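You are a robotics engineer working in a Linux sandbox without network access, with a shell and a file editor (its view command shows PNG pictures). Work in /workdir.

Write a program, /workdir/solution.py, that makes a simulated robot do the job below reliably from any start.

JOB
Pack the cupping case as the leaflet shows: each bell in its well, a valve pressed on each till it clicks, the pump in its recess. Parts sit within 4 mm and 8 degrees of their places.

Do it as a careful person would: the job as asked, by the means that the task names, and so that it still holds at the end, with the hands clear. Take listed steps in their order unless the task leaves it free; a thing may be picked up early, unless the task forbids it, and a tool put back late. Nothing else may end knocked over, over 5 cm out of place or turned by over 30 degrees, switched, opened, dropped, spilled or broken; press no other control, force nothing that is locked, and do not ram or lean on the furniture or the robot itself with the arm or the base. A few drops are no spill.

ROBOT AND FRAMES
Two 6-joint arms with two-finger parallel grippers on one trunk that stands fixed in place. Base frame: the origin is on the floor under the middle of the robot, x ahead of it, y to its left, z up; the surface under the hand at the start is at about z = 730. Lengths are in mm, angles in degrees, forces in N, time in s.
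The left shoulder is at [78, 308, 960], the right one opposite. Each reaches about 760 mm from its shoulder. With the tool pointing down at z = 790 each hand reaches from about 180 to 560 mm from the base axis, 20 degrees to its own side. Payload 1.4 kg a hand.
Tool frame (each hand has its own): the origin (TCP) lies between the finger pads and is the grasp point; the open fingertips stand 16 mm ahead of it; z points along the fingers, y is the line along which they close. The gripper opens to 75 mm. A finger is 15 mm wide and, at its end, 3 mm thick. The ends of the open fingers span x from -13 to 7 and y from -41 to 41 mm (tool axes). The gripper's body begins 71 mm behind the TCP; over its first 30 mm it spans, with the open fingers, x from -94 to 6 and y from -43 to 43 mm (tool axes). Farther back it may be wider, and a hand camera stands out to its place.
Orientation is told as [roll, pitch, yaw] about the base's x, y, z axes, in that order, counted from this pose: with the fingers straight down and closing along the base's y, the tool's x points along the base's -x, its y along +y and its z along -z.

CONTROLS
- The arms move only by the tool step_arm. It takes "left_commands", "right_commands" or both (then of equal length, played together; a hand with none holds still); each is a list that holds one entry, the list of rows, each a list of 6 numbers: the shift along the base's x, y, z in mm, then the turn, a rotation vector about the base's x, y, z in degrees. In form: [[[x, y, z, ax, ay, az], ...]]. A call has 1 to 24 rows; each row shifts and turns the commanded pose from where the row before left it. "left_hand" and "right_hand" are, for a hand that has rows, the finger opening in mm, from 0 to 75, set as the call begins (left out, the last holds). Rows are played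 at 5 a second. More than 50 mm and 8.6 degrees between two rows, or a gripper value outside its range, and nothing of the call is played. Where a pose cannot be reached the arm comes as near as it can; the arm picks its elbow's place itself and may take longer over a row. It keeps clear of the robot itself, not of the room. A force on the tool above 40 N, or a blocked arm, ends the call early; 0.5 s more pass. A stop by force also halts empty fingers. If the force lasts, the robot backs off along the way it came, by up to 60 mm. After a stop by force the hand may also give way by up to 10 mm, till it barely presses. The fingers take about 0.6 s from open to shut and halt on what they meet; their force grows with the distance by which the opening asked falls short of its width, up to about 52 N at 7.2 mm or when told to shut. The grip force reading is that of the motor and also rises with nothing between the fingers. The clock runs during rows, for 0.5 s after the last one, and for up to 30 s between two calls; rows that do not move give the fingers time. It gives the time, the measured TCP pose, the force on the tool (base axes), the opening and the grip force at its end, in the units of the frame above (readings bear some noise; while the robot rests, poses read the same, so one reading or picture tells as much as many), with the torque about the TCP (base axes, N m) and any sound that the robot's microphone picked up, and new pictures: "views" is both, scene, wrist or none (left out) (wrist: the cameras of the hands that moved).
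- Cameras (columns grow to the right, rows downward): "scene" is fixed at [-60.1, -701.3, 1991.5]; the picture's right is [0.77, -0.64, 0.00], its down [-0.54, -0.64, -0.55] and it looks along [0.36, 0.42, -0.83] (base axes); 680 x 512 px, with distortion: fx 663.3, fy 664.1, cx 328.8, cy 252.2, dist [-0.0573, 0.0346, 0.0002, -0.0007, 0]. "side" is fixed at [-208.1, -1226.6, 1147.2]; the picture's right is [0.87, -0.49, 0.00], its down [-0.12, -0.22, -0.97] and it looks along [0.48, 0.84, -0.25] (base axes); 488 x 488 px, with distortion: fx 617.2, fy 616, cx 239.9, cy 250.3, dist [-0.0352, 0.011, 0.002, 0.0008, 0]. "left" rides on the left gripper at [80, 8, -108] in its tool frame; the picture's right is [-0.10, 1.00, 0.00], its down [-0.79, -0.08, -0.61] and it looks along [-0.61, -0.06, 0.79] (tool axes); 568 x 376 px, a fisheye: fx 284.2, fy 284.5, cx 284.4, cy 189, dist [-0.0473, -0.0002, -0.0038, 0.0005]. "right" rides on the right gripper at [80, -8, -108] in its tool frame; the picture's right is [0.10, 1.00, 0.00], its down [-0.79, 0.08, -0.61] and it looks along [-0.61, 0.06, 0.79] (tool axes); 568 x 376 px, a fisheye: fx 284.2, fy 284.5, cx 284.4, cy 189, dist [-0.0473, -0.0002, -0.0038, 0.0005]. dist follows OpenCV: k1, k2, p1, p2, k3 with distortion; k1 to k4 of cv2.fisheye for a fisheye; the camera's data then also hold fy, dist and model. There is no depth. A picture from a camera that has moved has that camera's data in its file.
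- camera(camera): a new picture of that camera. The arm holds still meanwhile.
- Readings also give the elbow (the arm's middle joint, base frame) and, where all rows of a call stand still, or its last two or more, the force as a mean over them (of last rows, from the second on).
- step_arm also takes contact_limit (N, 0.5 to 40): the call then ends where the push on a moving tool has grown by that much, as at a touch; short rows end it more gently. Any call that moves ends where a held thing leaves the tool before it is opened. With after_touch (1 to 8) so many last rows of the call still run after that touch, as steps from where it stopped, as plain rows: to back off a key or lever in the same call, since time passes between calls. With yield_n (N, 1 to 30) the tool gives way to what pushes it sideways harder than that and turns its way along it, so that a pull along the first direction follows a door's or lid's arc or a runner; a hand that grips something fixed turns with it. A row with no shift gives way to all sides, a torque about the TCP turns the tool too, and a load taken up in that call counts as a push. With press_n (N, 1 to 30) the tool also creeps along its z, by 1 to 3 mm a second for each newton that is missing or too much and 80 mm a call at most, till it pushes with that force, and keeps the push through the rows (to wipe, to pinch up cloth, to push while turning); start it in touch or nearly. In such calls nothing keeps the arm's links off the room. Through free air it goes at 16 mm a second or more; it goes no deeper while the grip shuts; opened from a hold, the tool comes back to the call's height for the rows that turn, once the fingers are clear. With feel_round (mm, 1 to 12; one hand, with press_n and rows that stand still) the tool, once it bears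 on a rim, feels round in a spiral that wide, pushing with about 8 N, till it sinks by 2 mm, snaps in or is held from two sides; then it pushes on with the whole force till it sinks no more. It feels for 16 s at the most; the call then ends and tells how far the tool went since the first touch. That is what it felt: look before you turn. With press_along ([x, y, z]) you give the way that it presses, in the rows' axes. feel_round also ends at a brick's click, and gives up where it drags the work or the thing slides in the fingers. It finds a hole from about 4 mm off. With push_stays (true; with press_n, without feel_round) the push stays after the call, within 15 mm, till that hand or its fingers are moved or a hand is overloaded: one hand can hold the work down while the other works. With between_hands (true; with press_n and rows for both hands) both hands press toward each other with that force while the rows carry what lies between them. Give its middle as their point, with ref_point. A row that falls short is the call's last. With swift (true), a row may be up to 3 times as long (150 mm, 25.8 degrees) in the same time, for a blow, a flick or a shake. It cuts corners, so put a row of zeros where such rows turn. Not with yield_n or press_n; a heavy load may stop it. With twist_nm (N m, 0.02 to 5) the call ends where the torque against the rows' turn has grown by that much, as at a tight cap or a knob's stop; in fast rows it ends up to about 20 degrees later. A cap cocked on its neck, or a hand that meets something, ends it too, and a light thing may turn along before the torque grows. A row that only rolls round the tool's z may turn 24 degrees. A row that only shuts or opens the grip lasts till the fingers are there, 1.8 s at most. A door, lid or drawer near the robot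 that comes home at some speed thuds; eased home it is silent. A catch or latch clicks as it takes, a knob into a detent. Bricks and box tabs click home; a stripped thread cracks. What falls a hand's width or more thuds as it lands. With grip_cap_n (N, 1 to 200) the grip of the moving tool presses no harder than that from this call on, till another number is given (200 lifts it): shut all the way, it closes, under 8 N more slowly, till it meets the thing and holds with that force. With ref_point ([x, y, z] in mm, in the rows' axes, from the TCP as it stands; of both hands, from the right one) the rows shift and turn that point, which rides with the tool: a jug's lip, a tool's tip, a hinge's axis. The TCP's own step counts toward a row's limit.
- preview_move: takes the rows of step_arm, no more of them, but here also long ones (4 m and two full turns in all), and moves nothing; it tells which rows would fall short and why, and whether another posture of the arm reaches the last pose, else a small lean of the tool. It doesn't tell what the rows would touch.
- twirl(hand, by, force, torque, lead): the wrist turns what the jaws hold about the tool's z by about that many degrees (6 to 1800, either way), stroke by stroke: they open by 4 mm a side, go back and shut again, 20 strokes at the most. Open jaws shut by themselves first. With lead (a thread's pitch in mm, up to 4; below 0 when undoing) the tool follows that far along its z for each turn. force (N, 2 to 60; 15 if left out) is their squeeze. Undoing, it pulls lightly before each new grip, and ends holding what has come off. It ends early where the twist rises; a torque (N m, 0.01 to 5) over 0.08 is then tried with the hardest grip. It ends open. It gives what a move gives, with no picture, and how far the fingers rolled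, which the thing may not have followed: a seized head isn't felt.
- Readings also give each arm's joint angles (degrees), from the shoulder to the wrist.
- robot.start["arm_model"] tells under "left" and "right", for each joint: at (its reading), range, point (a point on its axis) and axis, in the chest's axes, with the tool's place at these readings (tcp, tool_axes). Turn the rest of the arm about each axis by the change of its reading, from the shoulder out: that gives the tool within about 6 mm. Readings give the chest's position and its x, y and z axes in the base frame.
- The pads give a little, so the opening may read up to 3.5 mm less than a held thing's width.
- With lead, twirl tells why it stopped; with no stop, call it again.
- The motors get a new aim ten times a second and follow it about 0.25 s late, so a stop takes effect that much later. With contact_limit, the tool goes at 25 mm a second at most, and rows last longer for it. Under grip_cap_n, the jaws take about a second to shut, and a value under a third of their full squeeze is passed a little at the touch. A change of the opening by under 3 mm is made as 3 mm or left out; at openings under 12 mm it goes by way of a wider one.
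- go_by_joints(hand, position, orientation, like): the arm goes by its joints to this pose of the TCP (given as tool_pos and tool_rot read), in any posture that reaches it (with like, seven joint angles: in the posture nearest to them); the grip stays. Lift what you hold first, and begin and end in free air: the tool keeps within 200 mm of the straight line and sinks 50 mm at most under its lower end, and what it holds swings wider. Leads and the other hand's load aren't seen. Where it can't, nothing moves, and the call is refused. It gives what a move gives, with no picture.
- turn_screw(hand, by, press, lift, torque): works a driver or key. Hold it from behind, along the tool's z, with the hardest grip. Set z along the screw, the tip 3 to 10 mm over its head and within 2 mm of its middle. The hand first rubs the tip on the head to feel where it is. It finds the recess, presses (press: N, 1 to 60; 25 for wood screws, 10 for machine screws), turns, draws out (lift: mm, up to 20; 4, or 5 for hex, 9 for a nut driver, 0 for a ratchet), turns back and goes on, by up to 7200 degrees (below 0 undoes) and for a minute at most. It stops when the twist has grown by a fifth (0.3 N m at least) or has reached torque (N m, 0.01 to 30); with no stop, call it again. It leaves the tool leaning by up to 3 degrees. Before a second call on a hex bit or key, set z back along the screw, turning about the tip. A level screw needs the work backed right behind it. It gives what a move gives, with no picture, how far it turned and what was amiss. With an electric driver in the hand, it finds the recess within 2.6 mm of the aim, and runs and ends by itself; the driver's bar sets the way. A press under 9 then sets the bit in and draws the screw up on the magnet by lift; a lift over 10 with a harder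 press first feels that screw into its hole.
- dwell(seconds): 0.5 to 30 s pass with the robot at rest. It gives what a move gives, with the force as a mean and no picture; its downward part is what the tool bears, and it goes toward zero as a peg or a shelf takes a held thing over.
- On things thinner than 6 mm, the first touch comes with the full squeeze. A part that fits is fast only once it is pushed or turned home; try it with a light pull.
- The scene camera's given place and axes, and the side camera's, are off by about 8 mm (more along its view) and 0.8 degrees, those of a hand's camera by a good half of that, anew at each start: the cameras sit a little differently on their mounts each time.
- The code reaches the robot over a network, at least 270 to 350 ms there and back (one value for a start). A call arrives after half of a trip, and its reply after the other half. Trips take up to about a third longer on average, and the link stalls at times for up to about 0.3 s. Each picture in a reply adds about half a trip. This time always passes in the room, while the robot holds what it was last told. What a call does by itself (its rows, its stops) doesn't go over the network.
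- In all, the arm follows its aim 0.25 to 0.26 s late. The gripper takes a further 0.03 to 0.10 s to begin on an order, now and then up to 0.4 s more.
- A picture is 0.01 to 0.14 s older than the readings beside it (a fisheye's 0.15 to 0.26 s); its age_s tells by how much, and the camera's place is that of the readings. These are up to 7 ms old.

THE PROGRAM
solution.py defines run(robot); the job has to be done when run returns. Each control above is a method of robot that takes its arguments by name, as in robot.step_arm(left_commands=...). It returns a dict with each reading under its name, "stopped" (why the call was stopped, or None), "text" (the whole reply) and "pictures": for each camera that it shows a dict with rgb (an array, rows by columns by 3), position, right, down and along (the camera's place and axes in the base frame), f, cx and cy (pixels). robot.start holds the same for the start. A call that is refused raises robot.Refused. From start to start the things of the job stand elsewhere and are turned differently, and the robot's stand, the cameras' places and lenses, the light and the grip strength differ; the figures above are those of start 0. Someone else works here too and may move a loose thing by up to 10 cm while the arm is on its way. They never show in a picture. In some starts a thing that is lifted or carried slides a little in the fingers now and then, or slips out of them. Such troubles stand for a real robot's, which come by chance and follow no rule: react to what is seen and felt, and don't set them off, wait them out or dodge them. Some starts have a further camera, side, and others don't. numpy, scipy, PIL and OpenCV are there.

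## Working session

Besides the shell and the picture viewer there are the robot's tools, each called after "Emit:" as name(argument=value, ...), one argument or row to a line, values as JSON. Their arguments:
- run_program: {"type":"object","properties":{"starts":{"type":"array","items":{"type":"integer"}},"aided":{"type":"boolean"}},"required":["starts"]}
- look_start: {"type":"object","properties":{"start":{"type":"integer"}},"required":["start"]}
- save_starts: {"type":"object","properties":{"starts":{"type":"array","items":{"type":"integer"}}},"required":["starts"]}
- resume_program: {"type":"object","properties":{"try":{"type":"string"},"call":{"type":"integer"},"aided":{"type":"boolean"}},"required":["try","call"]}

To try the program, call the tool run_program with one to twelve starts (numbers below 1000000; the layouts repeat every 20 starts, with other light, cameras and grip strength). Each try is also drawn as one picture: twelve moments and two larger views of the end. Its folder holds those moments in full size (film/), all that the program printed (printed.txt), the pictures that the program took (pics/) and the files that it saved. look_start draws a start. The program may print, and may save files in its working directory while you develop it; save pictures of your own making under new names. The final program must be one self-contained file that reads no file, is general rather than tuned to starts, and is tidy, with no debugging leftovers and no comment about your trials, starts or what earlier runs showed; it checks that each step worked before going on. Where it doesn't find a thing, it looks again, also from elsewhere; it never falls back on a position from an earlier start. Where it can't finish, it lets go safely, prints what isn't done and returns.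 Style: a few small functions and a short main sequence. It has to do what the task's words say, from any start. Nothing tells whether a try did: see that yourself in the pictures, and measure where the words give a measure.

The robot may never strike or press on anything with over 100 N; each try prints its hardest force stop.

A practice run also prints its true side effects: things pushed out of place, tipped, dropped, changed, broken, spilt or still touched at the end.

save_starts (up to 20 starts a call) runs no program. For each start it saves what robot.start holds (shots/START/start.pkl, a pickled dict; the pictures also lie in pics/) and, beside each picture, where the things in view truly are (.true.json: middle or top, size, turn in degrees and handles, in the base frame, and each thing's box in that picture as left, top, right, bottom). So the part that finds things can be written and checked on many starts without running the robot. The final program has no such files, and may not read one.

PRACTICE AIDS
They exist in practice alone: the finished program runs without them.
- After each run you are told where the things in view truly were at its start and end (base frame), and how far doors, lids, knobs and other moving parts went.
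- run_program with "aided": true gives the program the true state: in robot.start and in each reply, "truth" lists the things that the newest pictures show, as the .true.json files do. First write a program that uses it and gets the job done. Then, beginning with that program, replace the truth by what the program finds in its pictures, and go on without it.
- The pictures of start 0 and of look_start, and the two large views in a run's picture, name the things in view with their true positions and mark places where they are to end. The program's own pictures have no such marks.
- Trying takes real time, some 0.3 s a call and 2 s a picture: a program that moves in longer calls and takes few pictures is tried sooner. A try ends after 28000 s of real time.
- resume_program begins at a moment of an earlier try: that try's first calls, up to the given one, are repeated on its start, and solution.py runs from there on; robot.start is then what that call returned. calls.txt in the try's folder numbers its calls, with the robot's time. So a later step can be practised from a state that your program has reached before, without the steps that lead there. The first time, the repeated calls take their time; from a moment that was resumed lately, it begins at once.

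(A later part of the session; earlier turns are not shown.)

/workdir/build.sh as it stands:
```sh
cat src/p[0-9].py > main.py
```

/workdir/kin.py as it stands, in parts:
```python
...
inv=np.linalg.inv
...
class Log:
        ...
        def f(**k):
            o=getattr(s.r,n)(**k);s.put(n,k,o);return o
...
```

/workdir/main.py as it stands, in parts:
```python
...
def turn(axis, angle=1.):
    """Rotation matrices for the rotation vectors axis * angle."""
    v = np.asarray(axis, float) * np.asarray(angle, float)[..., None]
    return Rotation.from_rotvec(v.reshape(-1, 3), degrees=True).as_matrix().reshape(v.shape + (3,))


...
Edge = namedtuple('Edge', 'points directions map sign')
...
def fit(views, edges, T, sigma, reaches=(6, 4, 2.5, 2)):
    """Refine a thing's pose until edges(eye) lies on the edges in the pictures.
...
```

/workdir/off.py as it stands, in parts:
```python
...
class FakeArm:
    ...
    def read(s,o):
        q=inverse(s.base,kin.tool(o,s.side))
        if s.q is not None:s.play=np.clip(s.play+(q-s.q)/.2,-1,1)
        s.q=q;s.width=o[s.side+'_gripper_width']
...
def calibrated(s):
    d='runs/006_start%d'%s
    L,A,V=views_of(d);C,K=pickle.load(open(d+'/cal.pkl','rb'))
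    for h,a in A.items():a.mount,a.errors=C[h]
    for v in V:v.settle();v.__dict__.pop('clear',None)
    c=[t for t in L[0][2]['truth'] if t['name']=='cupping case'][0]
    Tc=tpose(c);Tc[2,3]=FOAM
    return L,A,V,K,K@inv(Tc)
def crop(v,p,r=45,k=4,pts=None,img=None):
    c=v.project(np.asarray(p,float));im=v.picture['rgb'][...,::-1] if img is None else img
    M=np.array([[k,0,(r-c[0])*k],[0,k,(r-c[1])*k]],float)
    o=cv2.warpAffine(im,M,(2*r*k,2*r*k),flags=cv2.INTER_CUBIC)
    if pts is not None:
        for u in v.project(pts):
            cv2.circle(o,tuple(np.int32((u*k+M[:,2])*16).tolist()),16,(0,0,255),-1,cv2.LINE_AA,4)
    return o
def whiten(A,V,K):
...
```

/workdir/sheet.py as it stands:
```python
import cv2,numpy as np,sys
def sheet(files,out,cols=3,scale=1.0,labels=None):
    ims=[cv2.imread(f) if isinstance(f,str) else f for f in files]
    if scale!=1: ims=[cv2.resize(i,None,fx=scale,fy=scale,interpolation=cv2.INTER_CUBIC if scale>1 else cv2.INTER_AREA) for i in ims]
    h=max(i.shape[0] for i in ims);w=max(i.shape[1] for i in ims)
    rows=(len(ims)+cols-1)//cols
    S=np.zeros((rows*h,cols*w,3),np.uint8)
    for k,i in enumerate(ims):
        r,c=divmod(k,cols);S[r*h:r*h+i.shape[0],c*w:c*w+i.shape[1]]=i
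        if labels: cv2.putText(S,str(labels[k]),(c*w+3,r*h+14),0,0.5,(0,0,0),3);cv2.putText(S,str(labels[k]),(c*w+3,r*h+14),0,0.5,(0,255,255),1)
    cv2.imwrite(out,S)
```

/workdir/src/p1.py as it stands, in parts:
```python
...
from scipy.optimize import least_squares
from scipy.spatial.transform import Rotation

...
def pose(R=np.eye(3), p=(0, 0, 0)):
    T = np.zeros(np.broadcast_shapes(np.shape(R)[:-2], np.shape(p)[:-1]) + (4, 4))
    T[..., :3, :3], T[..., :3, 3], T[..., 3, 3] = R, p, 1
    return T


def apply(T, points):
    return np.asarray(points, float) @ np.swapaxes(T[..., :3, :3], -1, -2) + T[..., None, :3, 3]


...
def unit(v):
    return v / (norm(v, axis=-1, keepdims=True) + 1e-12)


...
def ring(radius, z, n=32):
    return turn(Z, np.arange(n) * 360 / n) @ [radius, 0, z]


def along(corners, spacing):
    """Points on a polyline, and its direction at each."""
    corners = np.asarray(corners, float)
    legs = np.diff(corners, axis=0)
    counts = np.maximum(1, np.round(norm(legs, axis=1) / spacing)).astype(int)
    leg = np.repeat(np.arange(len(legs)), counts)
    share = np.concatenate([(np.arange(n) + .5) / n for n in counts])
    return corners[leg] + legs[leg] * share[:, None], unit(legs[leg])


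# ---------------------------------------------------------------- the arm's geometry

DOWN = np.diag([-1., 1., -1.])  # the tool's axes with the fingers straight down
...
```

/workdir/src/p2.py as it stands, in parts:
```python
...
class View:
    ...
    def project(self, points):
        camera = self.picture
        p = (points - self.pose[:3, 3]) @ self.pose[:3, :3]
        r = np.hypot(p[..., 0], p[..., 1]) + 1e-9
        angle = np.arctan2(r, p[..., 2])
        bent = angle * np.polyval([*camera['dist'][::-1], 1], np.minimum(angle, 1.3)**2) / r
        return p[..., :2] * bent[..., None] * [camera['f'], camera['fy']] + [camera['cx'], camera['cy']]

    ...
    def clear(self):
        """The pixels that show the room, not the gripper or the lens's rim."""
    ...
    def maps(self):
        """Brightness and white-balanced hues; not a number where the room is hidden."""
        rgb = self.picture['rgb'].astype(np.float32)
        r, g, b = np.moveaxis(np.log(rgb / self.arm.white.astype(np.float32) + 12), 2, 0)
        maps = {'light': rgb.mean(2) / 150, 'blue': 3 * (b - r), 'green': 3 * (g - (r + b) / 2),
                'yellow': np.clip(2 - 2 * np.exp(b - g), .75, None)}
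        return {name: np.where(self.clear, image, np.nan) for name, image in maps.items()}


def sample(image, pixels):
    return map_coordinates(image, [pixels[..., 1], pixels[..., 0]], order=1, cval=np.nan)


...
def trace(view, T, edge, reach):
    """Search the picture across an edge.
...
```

View /workdir/v/a.png

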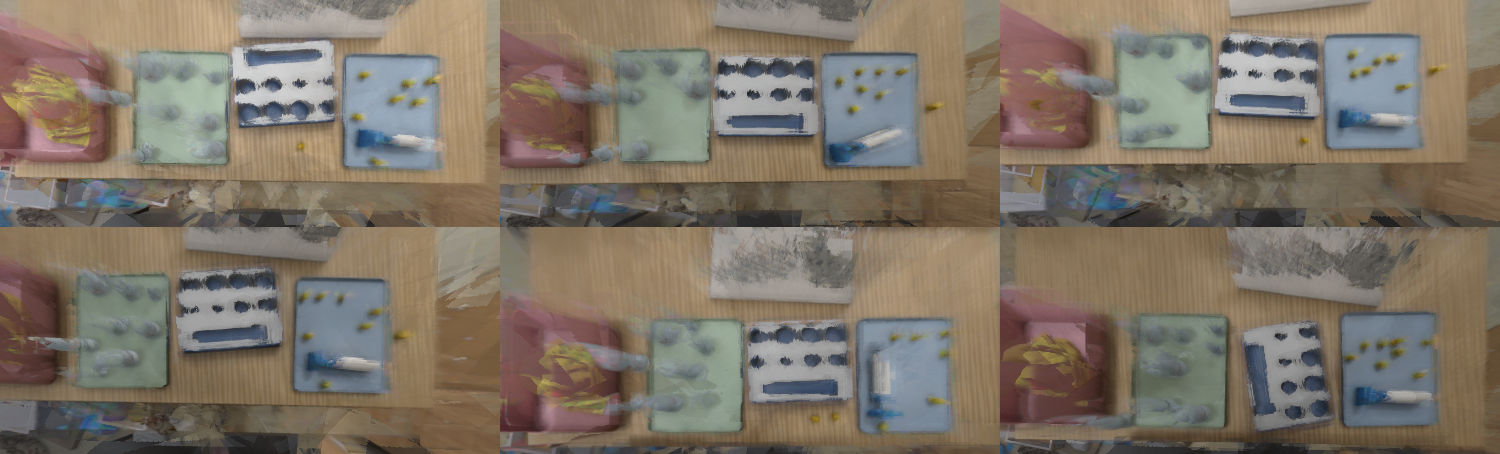

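View /workdir/v/b.png

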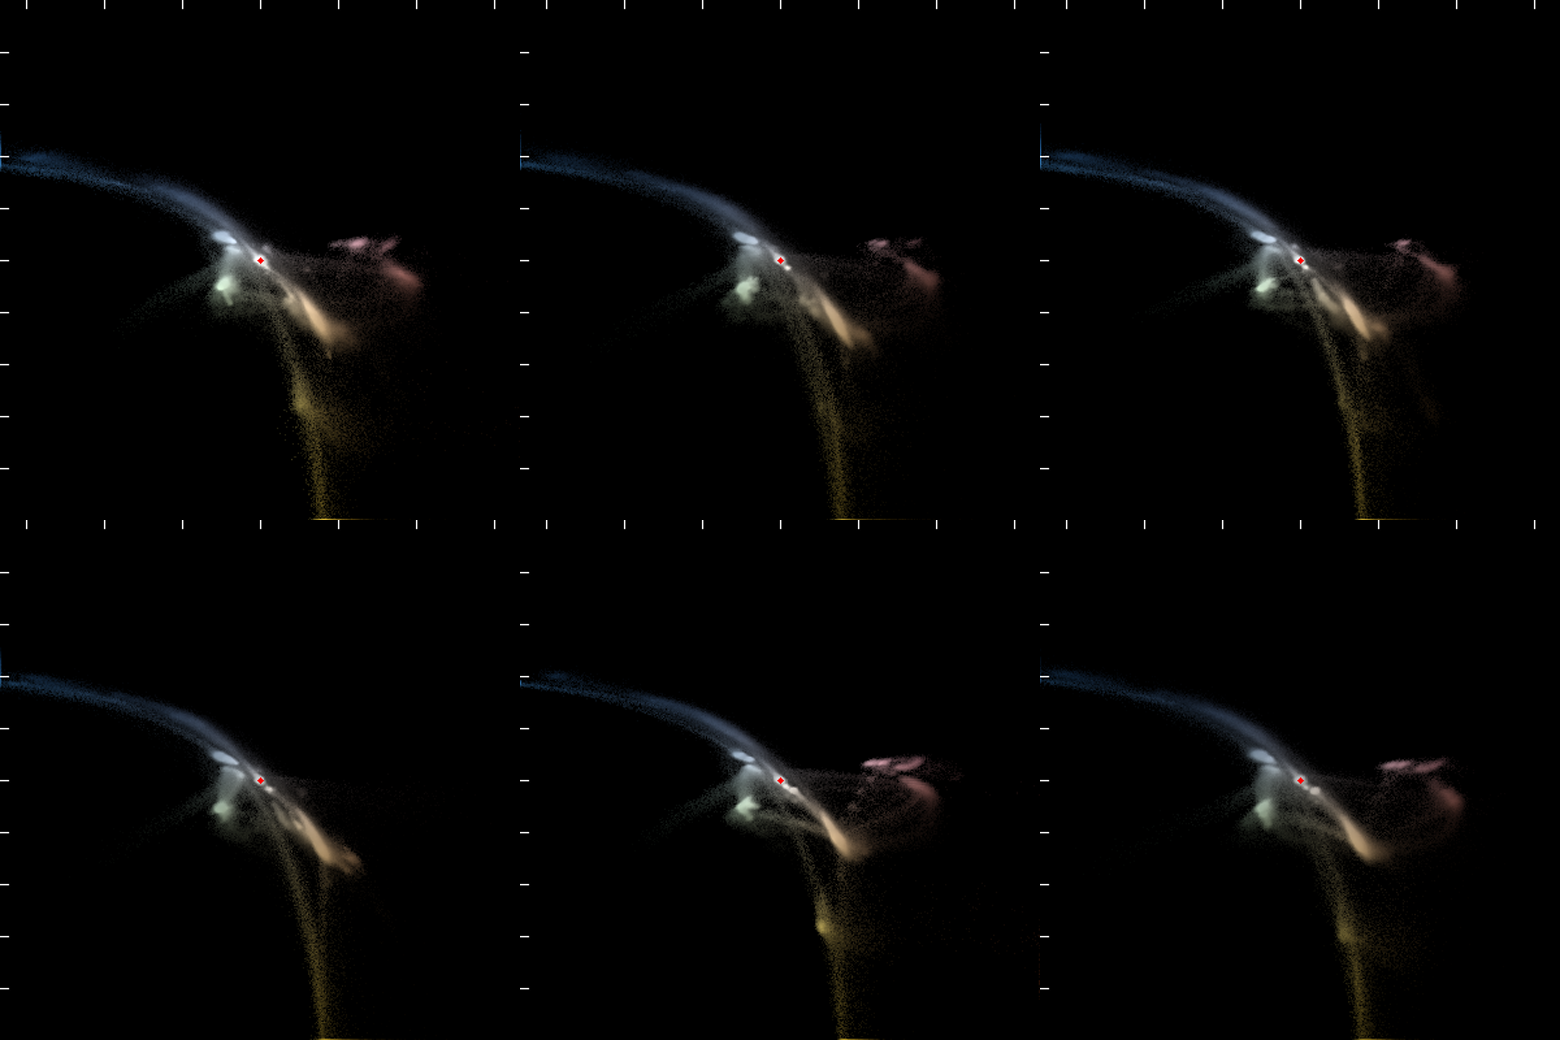

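```bash
cd /workdir && python - <<'E'
import re
s=open('src/p1.py').read()
old=s[s.index('def along('):s.index('# ---------------------------------------------------------------- the arm')]
new='''def along(corners, spacing):
    """Evenly spaced points on a polyline, and its direction at each."""
    corners = np.asarray(corners, float)
    legs = np.diff(corners, axis=0)
    ends = np.cumsum(norm(legs, axis=1))
    count = max(1, round(ends[-1] / spacing))
    at = (np.arange(count) + .5) * ends[-1] / count
    leg = np.searchsorted(ends, at)
    return corners[leg + 1] - unit(legs[leg]) * (ends[leg] - at)[:, None], unit(legs[leg])


'''
s=s.replace(old,new).replace('from scipy.spatial.transform','from scipy.spatial import ConvexHull\nfrom scipy.spatial.transform')
open('src/p1.py','w').write(s)
E
cat > src/p3.py <<'E'


# ---------------------------------------------------------------- the parts' shapes

def lathe(*profile):
    """Points on a body of revolution about z, from (radius, height) pairs."""
    return np.vstack([ring(radius, z) for radius, z in profile])


def silhouette(pieces, eye, spacing):
    """The outline of convex pieces (points, map, sign) from the eye; later ones hide earlier ones."""
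    ahead = unit(-eye)
    right = unit(np.cross(ahead, [.31, .17, .05]))

    def flat(points):
        return (points - eye) @ np.c_[np.cross(ahead, right), right] / ((points - eye) @ ahead)[:, None]

    hulls = [ConvexHull(flat(points)) for points, _, _ in pieces]
    edges = []
    for k, (corners, name, sign) in enumerate(pieces):
        points, directions = along(corners[np.r_[hulls[k].vertices, hulls[k].vertices[0]]], spacing)
        shown = np.ones(len(points), bool)
        for j, hull in enumerate(hulls):
            if j > k or j < k and pieces[j][1:] == (name, sign):
                shown &= (flat(points) @ hull.equations[:, :2].T + hull.equations[:, 2]).max(1) > 1e-3
        edges.append(Edge(points[shown], directions[shown], name, sign))
    return edges


def near_arc(radius, z, eye, name, sign):
    """The part of a line round a cylinder that faces the eye; sign counts for the side above it."""
    points = ring(radius, z, int(2 * radius))
    facing = (unit(eye - points) * ring(1, 0, len(points))).sum(1) > .2
    return Edge(points[facing], np.cross(Z, ring(1, 0, len(points)))[facing], name, sign)
E
sh build.sh
cat > s4.py <<'E'
from off import *
import sys
def bell(R,P):
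    prof=P[R]
    pcs=[(lathe((R-.6,0),(R,1),(R,2.5),(R-1,3.8)),'blue',1),(lathe(*prof),'blue',1),(lathe((4,54),(4,64)),'blue',-1)]
    return lambda eye: silhouette(pcs,eye,2)+[near_arc(R-1.8,10,eye,'light',-1),near_arc(R-1.8,13,eye,'light',1)]
P={R:[(R-2,4),(R-2,34)]+[(4+(R-6)*np.cos(a),34+20*np.sin(a)) for a in np.radians(np.arange(15,91,15))] for R in (27,22,17)}
if __name__=='__main__':
  ims=[];lab=[];res={}
  for s in (2,8,13,17):
    L,A,V,K,G=calibrated(s);whiten(A,V,K)
    for t in L[0][2]['truth']:
        if 'bell' not in t['name']:continue
        R=t['size'][0]/2;p=apply(G,[t['centre']])[0];p[2]=t['foot_top_z'][0]
        vs=sorted([v for v in V if v.arm.side=='left' and np.isfinite(sample(v.maps['blue'],v.project(p+np.array([[0,0,0],[0,0,64]])))).all()],key=lambda v:norm(v.pose[:3,3]-p))
        e=bell(R,P);f=fit(vs[:6],e,pose(p=p),[5,5,2,.1,.1,.1])
        print(s,t['name'][:5],f.pose[:3,3]-p,round(f.share,2),len(vs),np.round(p[:2]))
        for v in vs[:3]:
            g=fit([v],e,f.pose,[1,1,.3,.1,.1,.1],(3,2))
            eye=apply(inv(g.pose),[v.pose[:3,3]])[0];E=e(eye)
            for k,ed in enumerate(E):
                pts,n,o,c=trace(v,g.pose,ed,3)
                for z,oo in zip(pts[:,2]-g.pose[2,3],o): res.setdefault((R,k,int(z//4)*4),[]).append(oo*norm(eye)/284)
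            if v is vs[0] and norm(eye)<250 and len(ims)<12: ims.append(crop(v,p+[0,0,30],56,4,apply(g.pose,np.vstack([x.points for x in E]))));lab.append(R)
  for R in (27,22,17):
    for k in range(5): print(R,k,[(z,round(float(np.median(o)),2),len(o)) for (r,kk,z),o in sorted(res.items()) if r==R and kk==k])
  sheet(ims,'v/a.png',4,labels=lab)
E
python s4.py
```

```text
2 mediu [-3.19 -0.51  3.32] 0.62 8 [440. 284.]
2 large [-1.05 -1.96  4.58] 0.48 10 [334. 152.]
2 large [-4.29  0.31  3.69] 0.58 11 [557. 334.]
2 large [-1.7  -0.8   3.81] 0.47 11 [413. 167.]
2 small [-1.82 -0.42  3.23] 0.46 10 [541. 150.]
2 small [-3.3  -2.06  3.92] 0.58 5 [320. 353.]
2 mediu [-3.5   0.44  3.75] 0.55 12 [555. 248.]
2 mediu [-4.1  -0.66  3.97] 0.6 7 [483. 426.]
8 mediu [0.81 0.73 3.3 ] 0.72 7 [456. 384.]
8 large [0.06 0.05 4.75] 0.56 5 [512. 478.]
8 large [0.33 0.08 4.34] 0.55 10 [625. 377.]
8 large [0.03 0.65 3.57] 0.61 9 [525. 206.]
8 small [0.2  0.86 3.43] 0.56 13 [642. 202.]
8 small [0.73 1.4  2.27] 0.64 8 [389. 290.]
8 mediu [0.12 0.75 3.86] 0.6 9 [619. 300.]
8 mediu [1.14 1.19 2.62] 0.65 6 [369. 376.]
13 mediu [2.62 0.81 1.8 ] 0.53 7 [471. 439.]
13 large [2.25 1.76 1.73] 0.5 6 [382. 403.]
13 large [ 0.26 -0.18  4.08] 0.57 8 [591. 496.]
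13 large [0.93 0.92 2.7 ] 0.4 11 [465. 340.]
13 small [1.29 1.2  2.42] 0.49 11 [568. 331.]
13 small [2.14 1.94 2.45] 0.49 4 [344. 482.]
13 mediu [1.04 0.25 2.49] 0.52 10 [572. 400.]
13 mediu [1.44 0.94 3.24] 0.53 6 [421. 523.]
17 mediu [-1.46 -0.59  2.1 ] 0.75 3 [201. 419.]
17 large [-1.35 -0.14  2.89] 0.65 3 [222. 192.]
17 large [-2.29  0.54  3.85] 0.58 10 [450. 335.]
17 large [-0.89 -0.22  3.17] 0.57 9 [355. 263.]
17 small [-1.41  0.53  4.3 ] 0.49 8 [463. 138.]
17 small [-0.66  0.94  4.33] 0.46 10 [408. 142.]
17 mediu [-1.34  0.66  2.91] 0.56 11 [448. 249.]
17 mediu [-0.74 -0.77  1.85] 0.66 3 [246. 286.]
27 0 [(-4, -0.28, 72), (0, -0.12, 1332)]
27 1 [(8, 1.07, 11), (12, 0.02, 47), (16, 0.05, 68), (20, -0.1, 90), (24, -0.15, 97), (28, -0.29, 101), (32, -0.21, 255), (36, -0.4, 535), (40, -0.75, 309), (44, -0.64, 283), (48, -0.22, 295)]
27 2 [(52, -0.66, 300), (56, -0.96, 124), (60, -0.95, 173), (64, -0.58, 63)]
27 3 [(8, -0.31, 469)]
27 4 [(12, 1.22, 435)]
22 0 [(-4, -0.17, 88), (0, -0.07, 1254)]
22 1 [(8, -0.22, 15), (12, -0.4, 46), (16, -0.23, 84), (20, -0.05, 91), (24, -0.32, 106), (28, -0.17, 106), (32, -0.16, 213), (36, -0.34, 378), (40, -0.65, 269), (44, -0.08, 207), (48, -0.05, 310), (52, 4.58, 1)]
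22 2 [(52, -0.47, 299), (56, -0.84, 109), (60, -0.73, 153), (64, -0.3, 52)]
22 3 [(8, -0.19, 419)]
22 4 [(12, 1.2, 384)]
17 0 [(-4, -0.05, 41), (0, 0.06, 693)]
17 1 [(8, -1.17, 8), (12, -0.16, 32), (16, -0.11, 55), (20, 0.34, 69), (24, 0.13, 74), (28, 0.29, 76), (32, 0.04, 131), (36, -0.46, 160), (40, -0.55, 151), (44, -0.25, 130), (48, -0.29, 163), (52, -1.23, 6)]
17 2 [(52, -0.66, 195), (56, -0.68, 69), (60, -0.69, 74), (64, -0.3, 19)]
17 3 [(8, -0.37, 227)]
17 4 [(12, 1.08, 203)]
```

View /workdir/v/a.png

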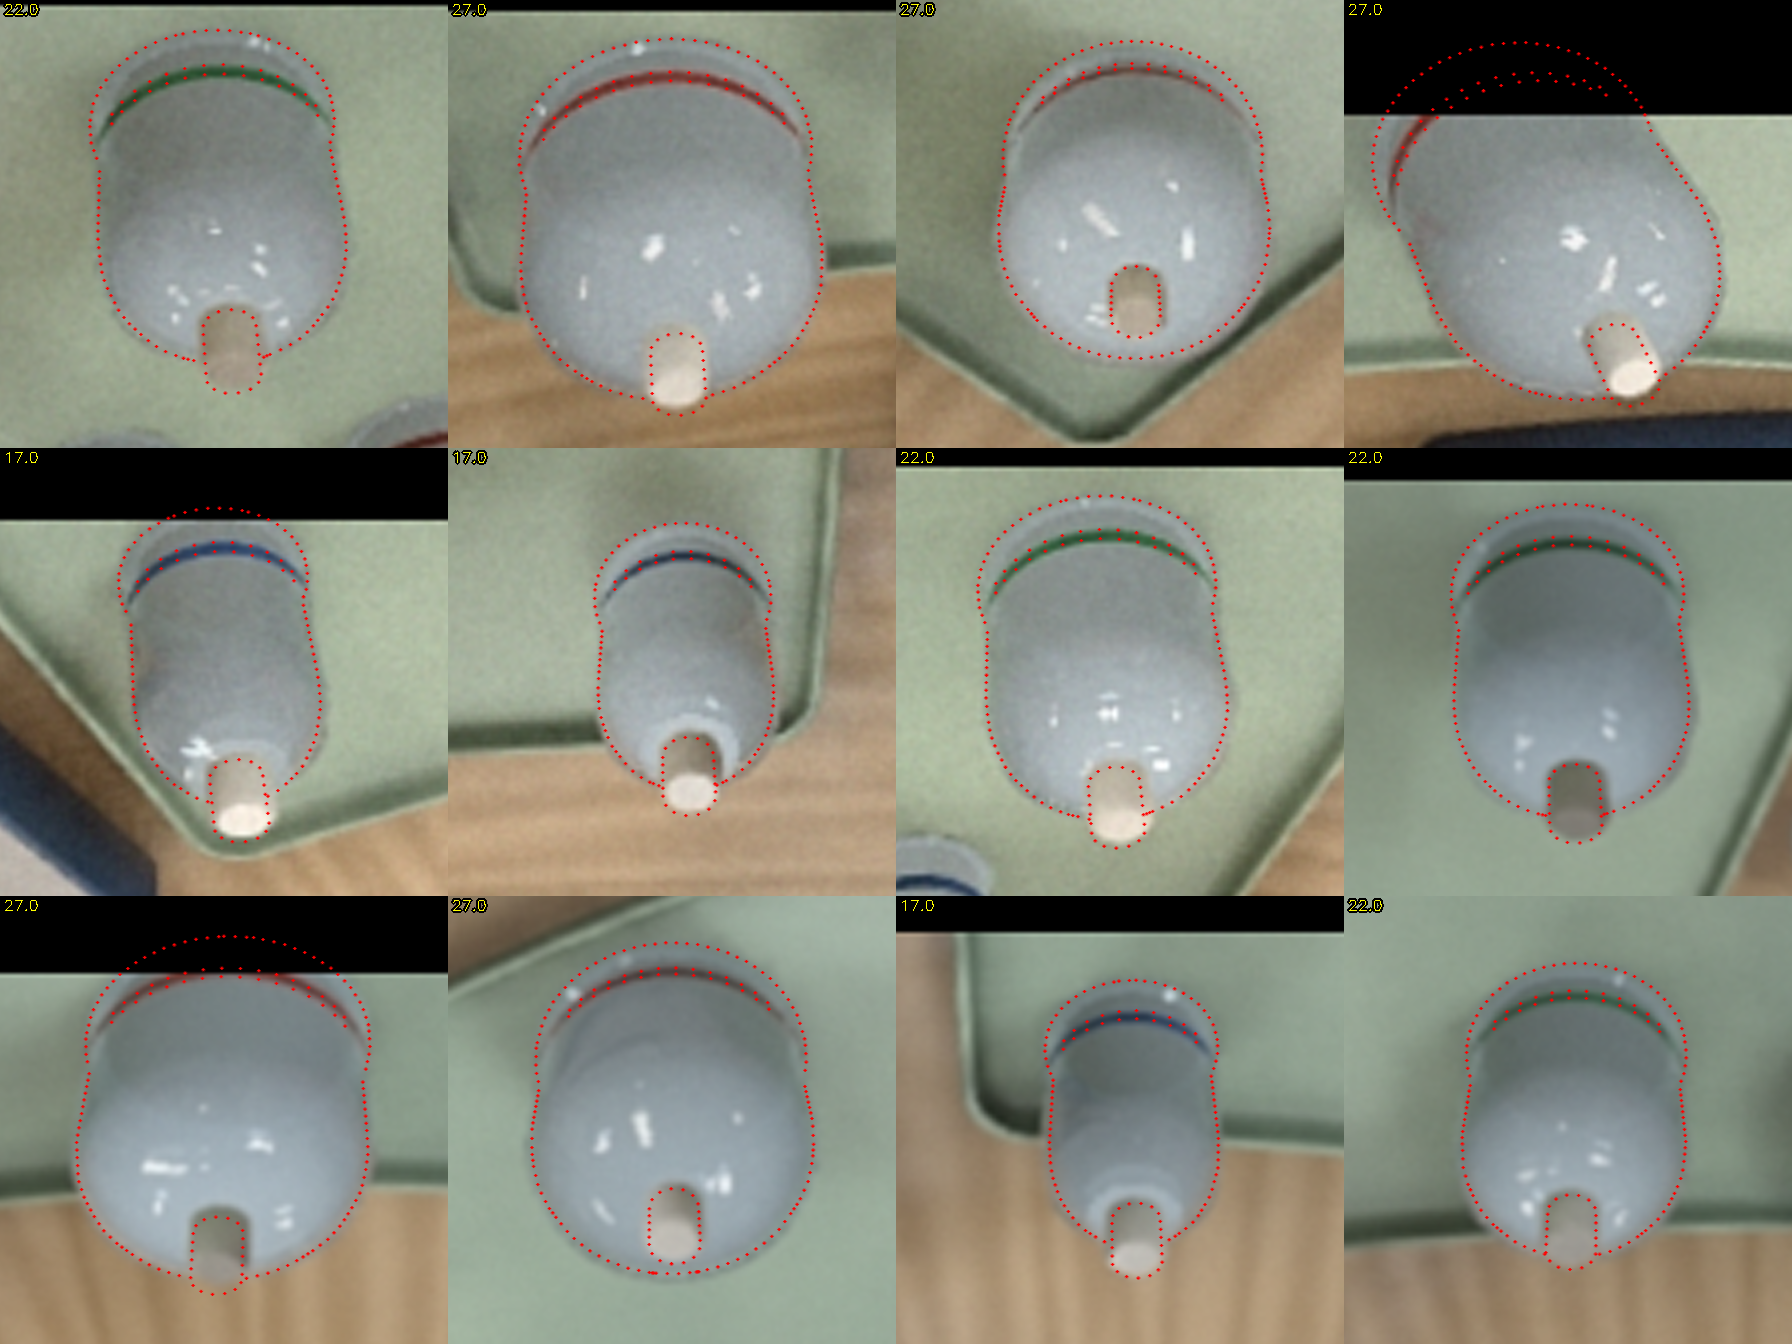

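```bash
cd /workdir && cat > s5.py <<'E'
from off import *
import sys
pcs=[(lathe((8.5,0),(8.5,14),(2.2,16)),'yellow',1),(lathe((2.2,16),(3.25,19.5),(3.25,23)),'yellow',1)]
e=lambda eye: silhouette(pcs,eye,1.3)
ims=[];lab=[];res={}
for s in (2,5,8,13,14,17):
    L,A,V,K,G=calibrated(s);whiten(A,V,K)
    for t in L[0][2]['truth']:
        if 'valve' not in t['name']:continue
        p=apply(G,[t['centre']])[0];p[2]=t['foot_top_z'][0]+(8.5 if t['tilt']>45 else 11.5)
        vs=sorted([v for v in V if v.arm.side=='right' and np.isfinite(sample(v.maps['blue'],v.project(p+ring(14,0,8)))).all()],key=lambda v:norm(v.pose[:3,3]-p))
        Rs=[turn(Z,a)@turn(Y,90) for a in range(0,360,30)]+[np.eye(3)]
        F=[fit(vs[:5],e,pose(R,p-R@[0,0,11.5]),[5,5,4,.3,.3,15]) for R in Rs]
        f=max(F,key=lambda f:f.matched);ax=f.pose[:3,2]
        print(s,t['tilt'],t['yaw'],round(np.degrees(np.arctan2(ax[1],ax[0]))),apply(f.pose,[[0,0,11.5]])[0]-p,round(f.share,2),len(vs),np.round(p[:2]),np.round(sorted(x.share for x in F),2)[::-1])
        for v in vs[:2]:
            g=fit([v],e,f.pose,[1,1,.3,.1,.1,1],(3,2))
            eye=apply(inv(g.pose),[v.pose[:3,3]])[0];E=e(eye)
            for k,ed in enumerate(E):
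                pts,n,o,c=trace(v,g.pose,ed,3)
                for q,oo in zip(apply(inv(g.pose),pts),o): res.setdefault((k,int((q[2]+1)//2)*2),[]).append(oo*norm(eye)/284)
            if v is vs[0] and norm(eye)<210 and len(ims)<18: ims.append(crop(v,p,24,6,apply(g.pose,np.vstack([x.points for x in E]))))
for k in range(2): print(k,[(z,round(float(np.median(o)),2),len(o)) for (kk,z),o in sorted(res.items()) if kk==k])
sheet(ims,'v/a.png',6)
E
python s5.py | cut -c1-110
```

```text
2 90 110.0 109 [ 0.47 -0.6   3.28] 0.53 12 [342. -98.] [0.53 0.53 0.52 0.51 0.41 0.4  0.39 0.37 0.33 0.29 0.29
2 90 91.0 -46 [-0.03 -2.26  2.86] 0.29 11 [ 546. -277.] [0.3  0.29 0.29 0.28 0.28 0.28 0.26 0.25 0.25 0.24 0.2
2 90 170.0 101 [ 6.76 -1.45  1.1 ] 0.36 6 [ 518. -407.] [0.36 0.28 0.28 0.26 0.26 0.25 0.24 0.24 0.21 0.21 0.1
2 90 -23.0 117 [-0.51  0.47  1.51] 0.32 8 [ 530. -475.] [0.32 0.31 0.28 0.27 0.26 0.26 0.26 0.26 0.25 0.24 0.2
2 90 92.0 5 [ 1.75 -5.49  0.33] 0.44 7 [ 298. -308.] [0.44 0.34 0.33 0.29 0.26 0.26 0.25 0.25 0.22 0.2  0.19 0
2 90 -138.0 -126 [4.45 2.47 0.93] 0.35 10 [ 423. -260.] [0.35 0.28 0.27 0.27 0.27 0.26 0.26 0.26 0.25 0.25 0.2
5 90 32.0 -106 [-3.32 -1.71  1.62] 0.27 12 [ 452. -246.] [0.32 0.27 0.26 0.26 0.25 0.25 0.25 0.24 0.23 0.23 0.
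5 0 0.0 138 [ 0.06 -1.    1.37] 0.3 15 [ 559. -269.] [0.3  0.22 0.22 0.21 0.21 0.21 0.2  0.19 0.18 0.18 0.18 0
5 0 0.0 109 [-0.1  -1.54  2.45] 0.33 13 [ 560. -329.] [0.33 0.28 0.28 0.26 0.25 0.24 0.22 0.22 0.21 0.21 0.2  
5 0 0.0 1 [3.75 1.65 0.49] 0.27 9 [ 561. -389.] [0.27 0.26 0.24 0.24 0.24 0.23 0.22 0.22 0.21 0.21 0.2  0.19 0
5 90 -176.0 31 [3.63 0.1  2.23] 0.37 14 [ 529. -212.] [0.37 0.36 0.31 0.3  0.3  0.29 0.29 0.28 0.27 0.25 0.25 
5 90 48.0 -96 [-2.46 -1.9  -0.26] 0.32 13 [ 510. -271.] [0.32 0.28 0.28 0.28 0.26 0.25 0.22 0.22 0.22 0.22 0.2
8 90 87.0 84 [0.04 0.55 0.49] 0.3 15 [ 561. -289.] [0.3  0.3  0.28 0.25 0.25 0.22 0.22 0.2  0.2  0.19 0.19 0.1
8 90 2.0 -32 [ 1.55 -2.46  2.  ] 0.33 14 [ 611. -248.] [0.33 0.31 0.31 0.3  0.28 0.28 0.28 0.27 0.26 0.26 0.24
8 90 -149.0 -133 [-0.82 -0.1   1.27] 0.33 14 [ 588. -326.] [0.33 0.32 0.29 0.27 0.26 0.24 0.23 0.23 0.22 0.22 
8 90 -148.0 -138 [-0.85 -0.13  1.35] 0.32 12 [ 596. -367.] [0.32 0.32 0.31 0.3  0.29 0.29 0.28 0.28 0.27 0.25 
8 90 -90.0 -90 [-1.13  0.35  2.53] 0.58 12 [ 360. -111.] [0.58 0.58 0.57 0.51 0.38 0.38 0.37 0.34 0.3  0.28 0.
8 90 18.0 8 [0.39 0.38 0.72] 0.3 15 [ 555. -254.] [0.3  0.3  0.29 0.25 0.25 0.24 0.24 0.22 0.22 0.22 0.21 0.21
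13 90 -96.0 -100 [-2.09 -0.2   0.44] 0.29 12 [ 450. -114.] [0.31 0.29 0.29 0.29 0.29 0.28 0.26 0.26 0.24 0.24 
13 90 122.0 125 [-1.32  0.53  4.28] 0.36 11 [ 565. -148.] [0.36 0.34 0.31 0.29 0.28 0.28 0.28 0.26 0.26 0.25 0
13 90 -145.0 -37 [ 6.13 -1.4   4.07] 0.32 11 [ 519. -310.] [0.32 0.3  0.3  0.29 0.28 0.28 0.28 0.27 0.27 0.26 
13 90 172.0 170 [-0.47  0.42  4.02] 0.34 13 [ 558. -216.] [0.34 0.33 0.29 0.27 0.27 0.27 0.26 0.25 0.25 0.24 0
13 90 167.0 153 [-0.99  0.66  1.38] 0.35 13 [ 562. -101.] [0.35 0.34 0.34 0.32 0.31 0.31 0.29 0.29 0.29 0.28 0
13 90 -57.0 -41 [-0.67  1.14  2.09] 0.35 11 [ 313. -166.] [0.36 0.35 0.35 0.31 0.29 0.27 0.26 0.25 0.25 0.25 0
14 90 -26.0 82 [-1.26  1.75  1.85] 0.44 7 [ 188. -332.] [0.44 0.39 0.39 0.38 0.37 0.37 0.35 0.35 0.35 0.35 0.3
14 0 0.0 165 [-2.53  3.04 -1.74] 0.25 9 [ 443. -374.] [0.26 0.25 0.24 0.22 0.22 0.21 0.19 0.19 0.18 0.18 0.18 
14 0 0.0 180 [ 4.94 -0.91 -1.98] 0.35 6 [ 443. -434.] [0.35 0.23 0.23 0.23 0.23 0.22 0.22 0.22 0.21 0.21 0.21 
14 90 -61.0 142 [-0.98  5.78  4.66] 0.31 7 [ 453. -523.] [0.32 0.31 0.29 0.29 0.28 0.27 0.26 0.26 0.25 0.24 0.
14 90 179.0 178 [-0.26 -1.16  1.22] 0.6 9 [ 212. -200.] [0.6  0.6  0.6  0.47 0.45 0.44 0.43 0.42 0.39 0.37 0.3
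14 90 66.0 65 [ 0.26 -0.44  1.34] 0.66 7 [ 208. -138.] [0.66 0.65 0.65 0.57 0.5  0.45 0.42 0.38 0.38 0.34 0.34
17 90 -179.0 -33 [3.83 1.22 2.45] 0.32 12 [ 415. -286.] [0.32 0.3  0.3  0.29 0.28 0.27 0.26 0.25 0.23 0.23 0.2
17 90 29.0 116 [-2.61  3.62 -1.06] 0.3 13 [ 424. -333.] [0.31 0.3  0.29 0.26 0.26 0.26 0.25 0.24 0.23 0.23 0.2
17 90 125.0 -175 [ 3.   -4.    0.97] 0.34 9 [ 428. -372.] [0.34 0.26 0.25 0.25 0.25 0.22 0.22 0.22 0.22 0.22 0
17 90 -177.0 -32 [4.8  0.7  3.09] 0.32 10 [ 423. -463.] [0.35 0.32 0.31 0.27 0.26 0.26 0.24 0.24 0.23 0.23 0.2
17 90 -174.0 -168 [-0.28 -1.19  1.18] 0.32 11 [ 359. -330.] [0.32 0.32 0.28 0.27 0.26 0.24 0.22 0.22 0.2  0.19
17 90 -116.0 179 [0.8  3.6  1.49] 0.37 13 [ 383. -243.] [0.37 0.32 0.32 0.27 0.25 0.24 0.23 0.22 0.22 0.22 0.2
0 [(0, 0.53, 1129), (2, 0.45, 177), (4, 0.5, 204), (6, 0.4, 209), (8, 0.45, 206), (10, 0.38, 229), (12, 0.43, 
1 [(16, -0.08, 29), (18, 0.04, 72), (20, 0.36, 121), (22, 1.02, 162), (24, 1.38, 239)]
```

View /workdir/v/a.png

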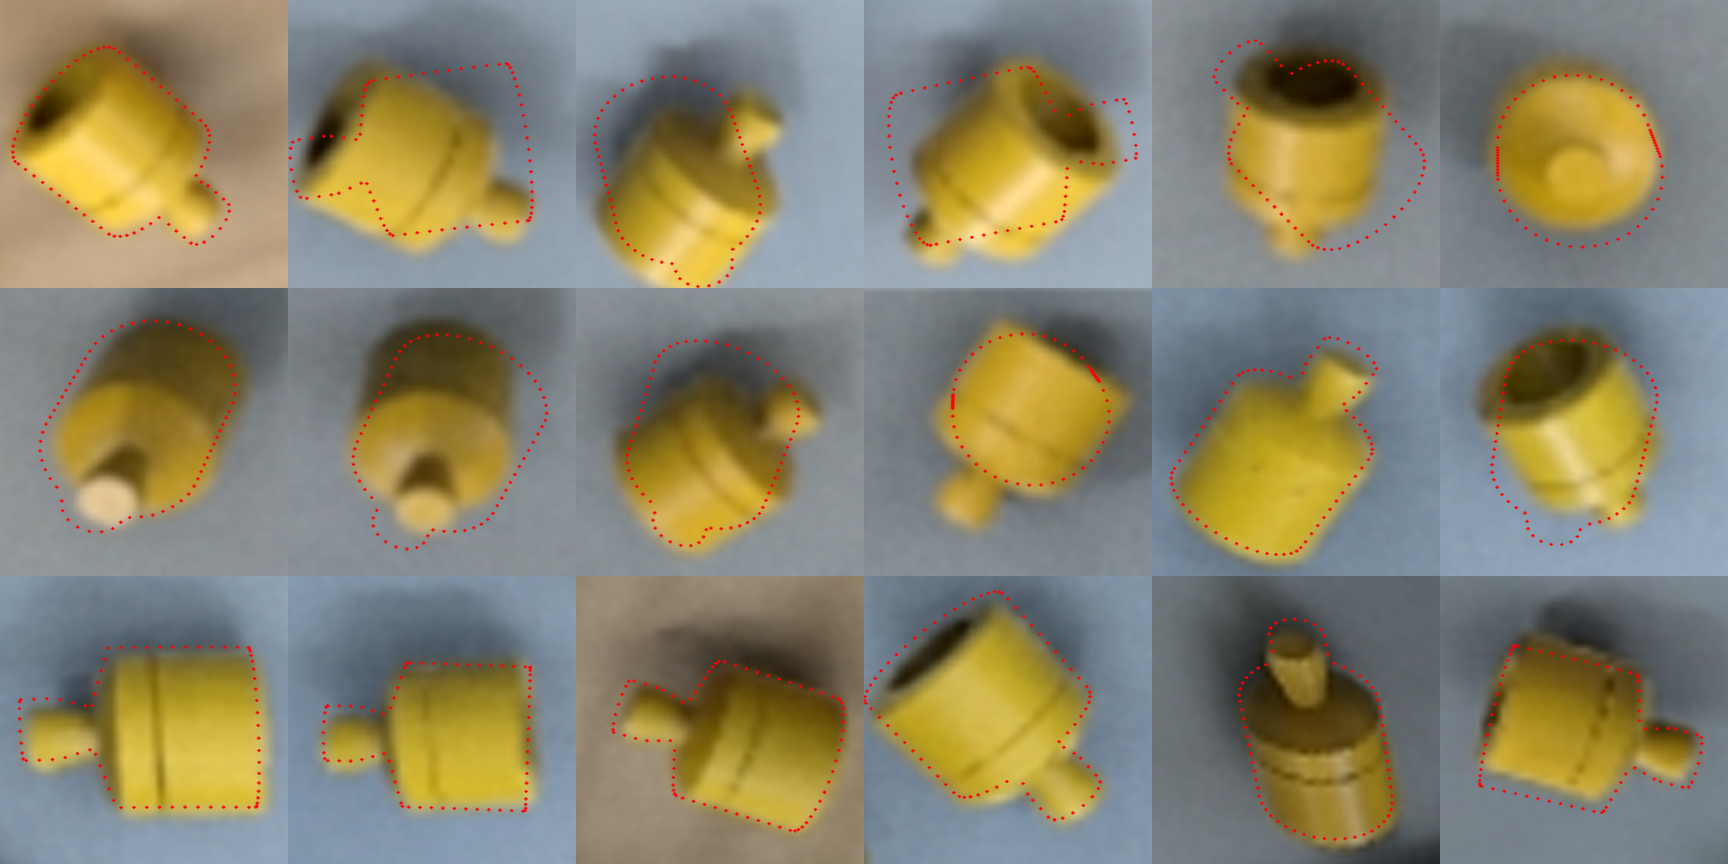

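```bash
cd /workdir && python - <<'E'
s=open('src/p2.py').read()
old=s[s.index('        """Brightness and white-balanced hues'):s.index('def sample(')]
new='''        """Brightness and white-balanced hues; not a number where the room is hidden."""
        rgb = np.where(self.clear[..., None], self.picture['rgb'] / self.arm.white, np.nan)
        r, g, b = np.moveaxis(np.float32(rgb), 2, 0)
        return {'light': (r + g + b) / 450, 'blue': (b - (r + g) / 2) / 50, 'yellow': (.4 * g - b) / 100}


'''
s=s.replace(old,new)
open('src/p2.py','w').write(s)
E
sh build.sh
cat > s6.py <<'E'
from off import *
import warnings;warnings.simplefilter('ignore')
for s in (2,5,8,13,14,17):
    L,A,V,K,G=calibrated(s);whiten(A,V,K)
    # plane sweep on the wood in front of the case, and on the wells' floors
    for h in A:
        vs=[v for v in V if v.arm.side==h]
        c=K[:3,3];out=[]
        for name,(x0,y0) in dict(front=(c[0]-160,c[1]),left=(c[0]+130,c[1]+250),right=(c[0]+140,c[1]-300)).items():
            sc=[];zs=np.arange(724,740,.5)
            for z in zs:
                g=np.stack(np.meshgrid(x0+np.arange(-15,15.),y0+np.arange(-60,60.),[z],indexing='ij'),-1)[:,:,0]
                I=[sample(v.maps['light'],v.project(g)) for v in vs if norm(v.pose[:3,3]-[x0,y0,730])<400]
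                I=[i-cv2.GaussianBlur(i,(0,0),5) for i in I if np.isfinite(i).all()]
                I=np.array([i.ravel()/norm(i) for i in I if i.std()<.04])
                sc.append(((I@I.T).sum()-len(I))/max(1,len(I)*(len(I)-1)) if len(I)>2 else 0)
            out.append((name,float(zs[np.argmax(sc)]),round(float(max(sc)),2),len(I)))
        print(s,h,out)
E
python s6.py; python s5.py | cut -c1-110
```

```text
2 left [('front', 730.5, 0.2, 1), ('left', 735.0, 0.77, 3), ('right', 724.0, 0.0, 0)]
2 right [('front', 724.0, 0.0, 0), ('left', 724.0, 0.0, 0), ('right', 724.0, 0.0, 0)]
5 left [('front', 724.0, 0.0, 1), ('left', 724.0, 0.0, 0), ('right', 724.0, 0.0, 0)]
5 right [('front', 733.5, 0.89, 3), ('left', 724.0, 0.0, 0), ('right', 724.0, 0.0, 0)]
8 left [('front', 729.0, 0.73, 2), ('left', 724.0, 0.0, 0), ('right', 724.0, 0.0, 0)]
8 right [('front', 730.5, 0.91, 3), ('left', 724.0, 0.0, 0), ('right', 724.0, 0.0, 0)]
13 left [('front', 731.5, 0.9, 4), ('left', 737.5, 0.09, 3), ('right', 724.0, 0.0, 0)]
13 right [('front', 730.5, 0.68, 2), ('left', 724.0, 0.0, 0), ('right', 724.0, 0.0, 0)]
14 left [('front', 725.5, 0.5, 2), ('left', 724.0, 0.0, 0), ('right', 724.0, 0.0, 0)]
14 right [('front', 724.0, 0.0, 1), ('left', 724.0, 0.0, 0), ('right', 724.0, 0.0, 0)]
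17 left [('front', 724.0, 0.0, 0), ('left', 724.0, 0.0, 1), ('right', 724.0, 0.0, 0)]
17 right [('front', 724.0, 0.0, 0), ('left', 724.0, 0.0, 0), ('right', 724.0, 0.16, 4)]
2 90 110.0 109 [ 0.67 -1.16  3.75] 0.74 12 [342. -98.] [0.74 0.72 0.7  0.48 0.45 0.45 0.43 0.39 0.3  0.29 0.29
2 90 91.0 89 [2.51 0.76 1.72] 0.77 11 [ 546. -277.] [0.77 0.77 0.77 0.6  0.38 0.34 0.34 0.34 0.31 0.29 0.28 0.
2 90 170.0 175 [ 2.82 -0.67  1.52] 0.75 6 [ 518. -407.] [0.75 0.74 0.73 0.53 0.5  0.48 0.45 0.43 0.4  0.38 0.3
2 90 -23.0 -26 [ 3.77 -0.95  1.94] 0.74 8 [ 530. -475.] [0.74 0.73 0.72 0.57 0.56 0.55 0.51 0.51 0.49 0.46 0.4
2 90 92.0 87 [ 2.72 -1.65  1.48] 0.81 7 [ 298. -308.] [0.81 0.81 0.81 0.57 0.51 0.5  0.46 0.31 0.31 0.3  0.3  
2 90 -138.0 -132 [ 1.84 -0.75  1.93] 0.79 10 [ 423. -260.] [0.79 0.79 0.79 0.5  0.41 0.38 0.38 0.37 0.29 0.27 
5 90 32.0 33 [0.19 0.83 1.73] 0.7 12 [ 452. -246.] [0.7  0.7  0.69 0.56 0.44 0.41 0.4  0.4  0.38 0.3  0.28 0.2
5 0 0.0 -151 [-0.58  0.06  2.53] 0.72 15 [ 559. -269.] [0.72 0.4  0.39 0.38 0.35 0.35 0.34 0.34 0.34 0.33 0.32
5 0 0.0 150 [-0.8   0.06  2.4 ] 0.65 13 [ 560. -329.] [0.65 0.52 0.51 0.49 0.49 0.41 0.38 0.37 0.36 0.36 0.35 
5 0 0.0 157 [-0.98 -0.02  2.38] 0.68 9 [ 561. -389.] [0.68 0.47 0.41 0.41 0.4  0.4  0.4  0.39 0.38 0.37 0.37 0
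5 90 -176.0 178 [-0.55  0.89  2.1 ] 0.78 14 [ 529. -212.] [0.78 0.78 0.78 0.35 0.34 0.33 0.31 0.3  0.28 0.27 0
5 90 48.0 49 [-0.17  0.37  1.75] 0.7 13 [ 510. -271.] [0.7  0.7  0.67 0.44 0.43 0.42 0.38 0.36 0.32 0.28 0.28 
8 90 87.0 86 [-0.49  0.93  2.98] 0.6 15 [ 561. -289.] [0.6  0.59 0.59 0.32 0.29 0.26 0.25 0.25 0.22 0.22 0.22 
8 90 2.0 -2 [-0.6   0.66  2.89] 0.69 14 [ 611. -248.] [0.69 0.68 0.67 0.55 0.54 0.53 0.48 0.34 0.34 0.33 0.31 
8 90 -149.0 -131 [-1.09  0.79  3.56] 0.65 14 [ 588. -326.] [0.65 0.64 0.64 0.64 0.39 0.39 0.38 0.35 0.3  0.27 
8 90 -148.0 -132 [-1.17  1.1   3.66] 0.59 12 [ 596. -367.] [0.59 0.59 0.59 0.58 0.37 0.37 0.35 0.34 0.34 0.33 
8 90 -90.0 -92 [-1.04  0.45  2.44] 0.62 12 [ 360. -111.] [0.62 0.62 0.62 0.54 0.44 0.4  0.4  0.39 0.28 0.26 0.
8 90 18.0 10 [-0.42  0.69  2.66] 0.59 15 [ 555. -254.] [0.59 0.58 0.35 0.34 0.33 0.31 0.3  0.29 0.28 0.27 0.27
13 90 -96.0 -98 [-1.56  0.18  2.24] 0.64 12 [ 450. -114.] [0.64 0.64 0.63 0.53 0.43 0.4  0.37 0.3  0.3  0.29 0
13 90 122.0 120 [-1.73  0.24  2.45] 0.65 11 [ 565. -148.] [0.65 0.65 0.65 0.44 0.36 0.33 0.32 0.32 0.3  0.3  0
13 90 -145.0 -143 [-2.54  0.09  2.31] 0.73 11 [ 519. -310.] [0.73 0.72 0.72 0.47 0.46 0.46 0.39 0.39 0.37 0.34
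13 90 172.0 166 [-2.22 -0.33  3.12] 0.71 13 [ 558. -216.] [0.71 0.7  0.67 0.62 0.54 0.42 0.37 0.37 0.36 0.36 0
13 90 167.0 158 [-1.03  0.35  2.48] 0.6 13 [ 562. -101.] [0.6  0.6  0.59 0.55 0.5  0.47 0.39 0.39 0.34 0.32 0.
13 90 -57.0 -47 [-0.57  1.61  2.25] 0.58 11 [ 313. -166.] [0.58 0.57 0.57 0.46 0.36 0.34 0.34 0.33 0.33 0.32 0
14 90 -26.0 -27 [ 1.45 -0.73  1.5 ] 0.75 7 [ 188. -332.] [0.75 0.74 0.74 0.57 0.52 0.45 0.44 0.43 0.37 0.36 0.
14 0 0.0 159 [2.02 0.13 2.01] 0.72 9 [ 443. -374.] [0.72 0.43 0.42 0.42 0.39 0.39 0.38 0.37 0.37 0.36 0.33 0.3
14 0 0.0 -179 [2.45 0.31 2.29] 0.75 6 [ 443. -434.] [0.75 0.47 0.46 0.45 0.42 0.42 0.42 0.41 0.38 0.37 0.37 0.
14 90 -61.0 -63 [2.77 0.09 2.85] 0.61 7 [ 453. -523.] [0.61 0.6  0.59 0.56 0.48 0.48 0.4  0.39 0.34 0.34 0.34 
14 90 179.0 179 [-0.06 -1.13  1.63] 0.69 9 [ 212. -200.] [0.69 0.69 0.68 0.52 0.47 0.47 0.46 0.46 0.46 0.42 0.
14 90 66.0 66 [ 0.55 -0.66  1.79] 0.83 7 [ 208. -138.] [0.83 0.83 0.83 0.57 0.48 0.47 0.46 0.43 0.36 0.31 0.3 
17 90 -179.0 180 [0.26 0.08 2.22] 0.6 12 [ 415. -286.] [0.6  0.6  0.6  0.51 0.41 0.35 0.34 0.34 0.32 0.32 0.32
17 90 29.0 20 [ 1.41 -0.75  2.38] 0.68 13 [ 424. -333.] [0.68 0.68 0.59 0.5  0.48 0.47 0.46 0.46 0.43 0.41 0.3
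17 90 125.0 109 [1.11 0.18 2.89] 0.6 9 [ 428. -372.] [0.6  0.6  0.59 0.39 0.39 0.39 0.39 0.36 0.33 0.31 0.28 0
17 90 -177.0 -169 [ 1.92 -0.92  2.73] 0.58 10 [ 423. -463.] [0.58 0.57 0.57 0.44 0.43 0.35 0.34 0.34 0.33 0.3 
17 90 -174.0 -167 [0.7  0.03 2.49] 0.67 11 [ 359. -330.] [0.67 0.67 0.67 0.48 0.41 0.39 0.39 0.34 0.28 0.28 0.
17 90 -116.0 -101 [ 0.23 -0.29  2.77] 0.68 13 [ 383. -243.] [0.68 0.68 0.67 0.58 0.36 0.36 0.32 0.3  0.3  0.29
0 [(0, 0.33, 1585), (2, 0.36, 211), (4, 0.39, 230), (6, 0.4, 223), (8, 0.4, 216), (10, 0.34, 230), (12, 0.39, 
1 [(16, -0.09, 40), (18, 0.07, 111), (20, 0.16, 188), (22, 0.44, 317), (24, 0.7, 402)]
```

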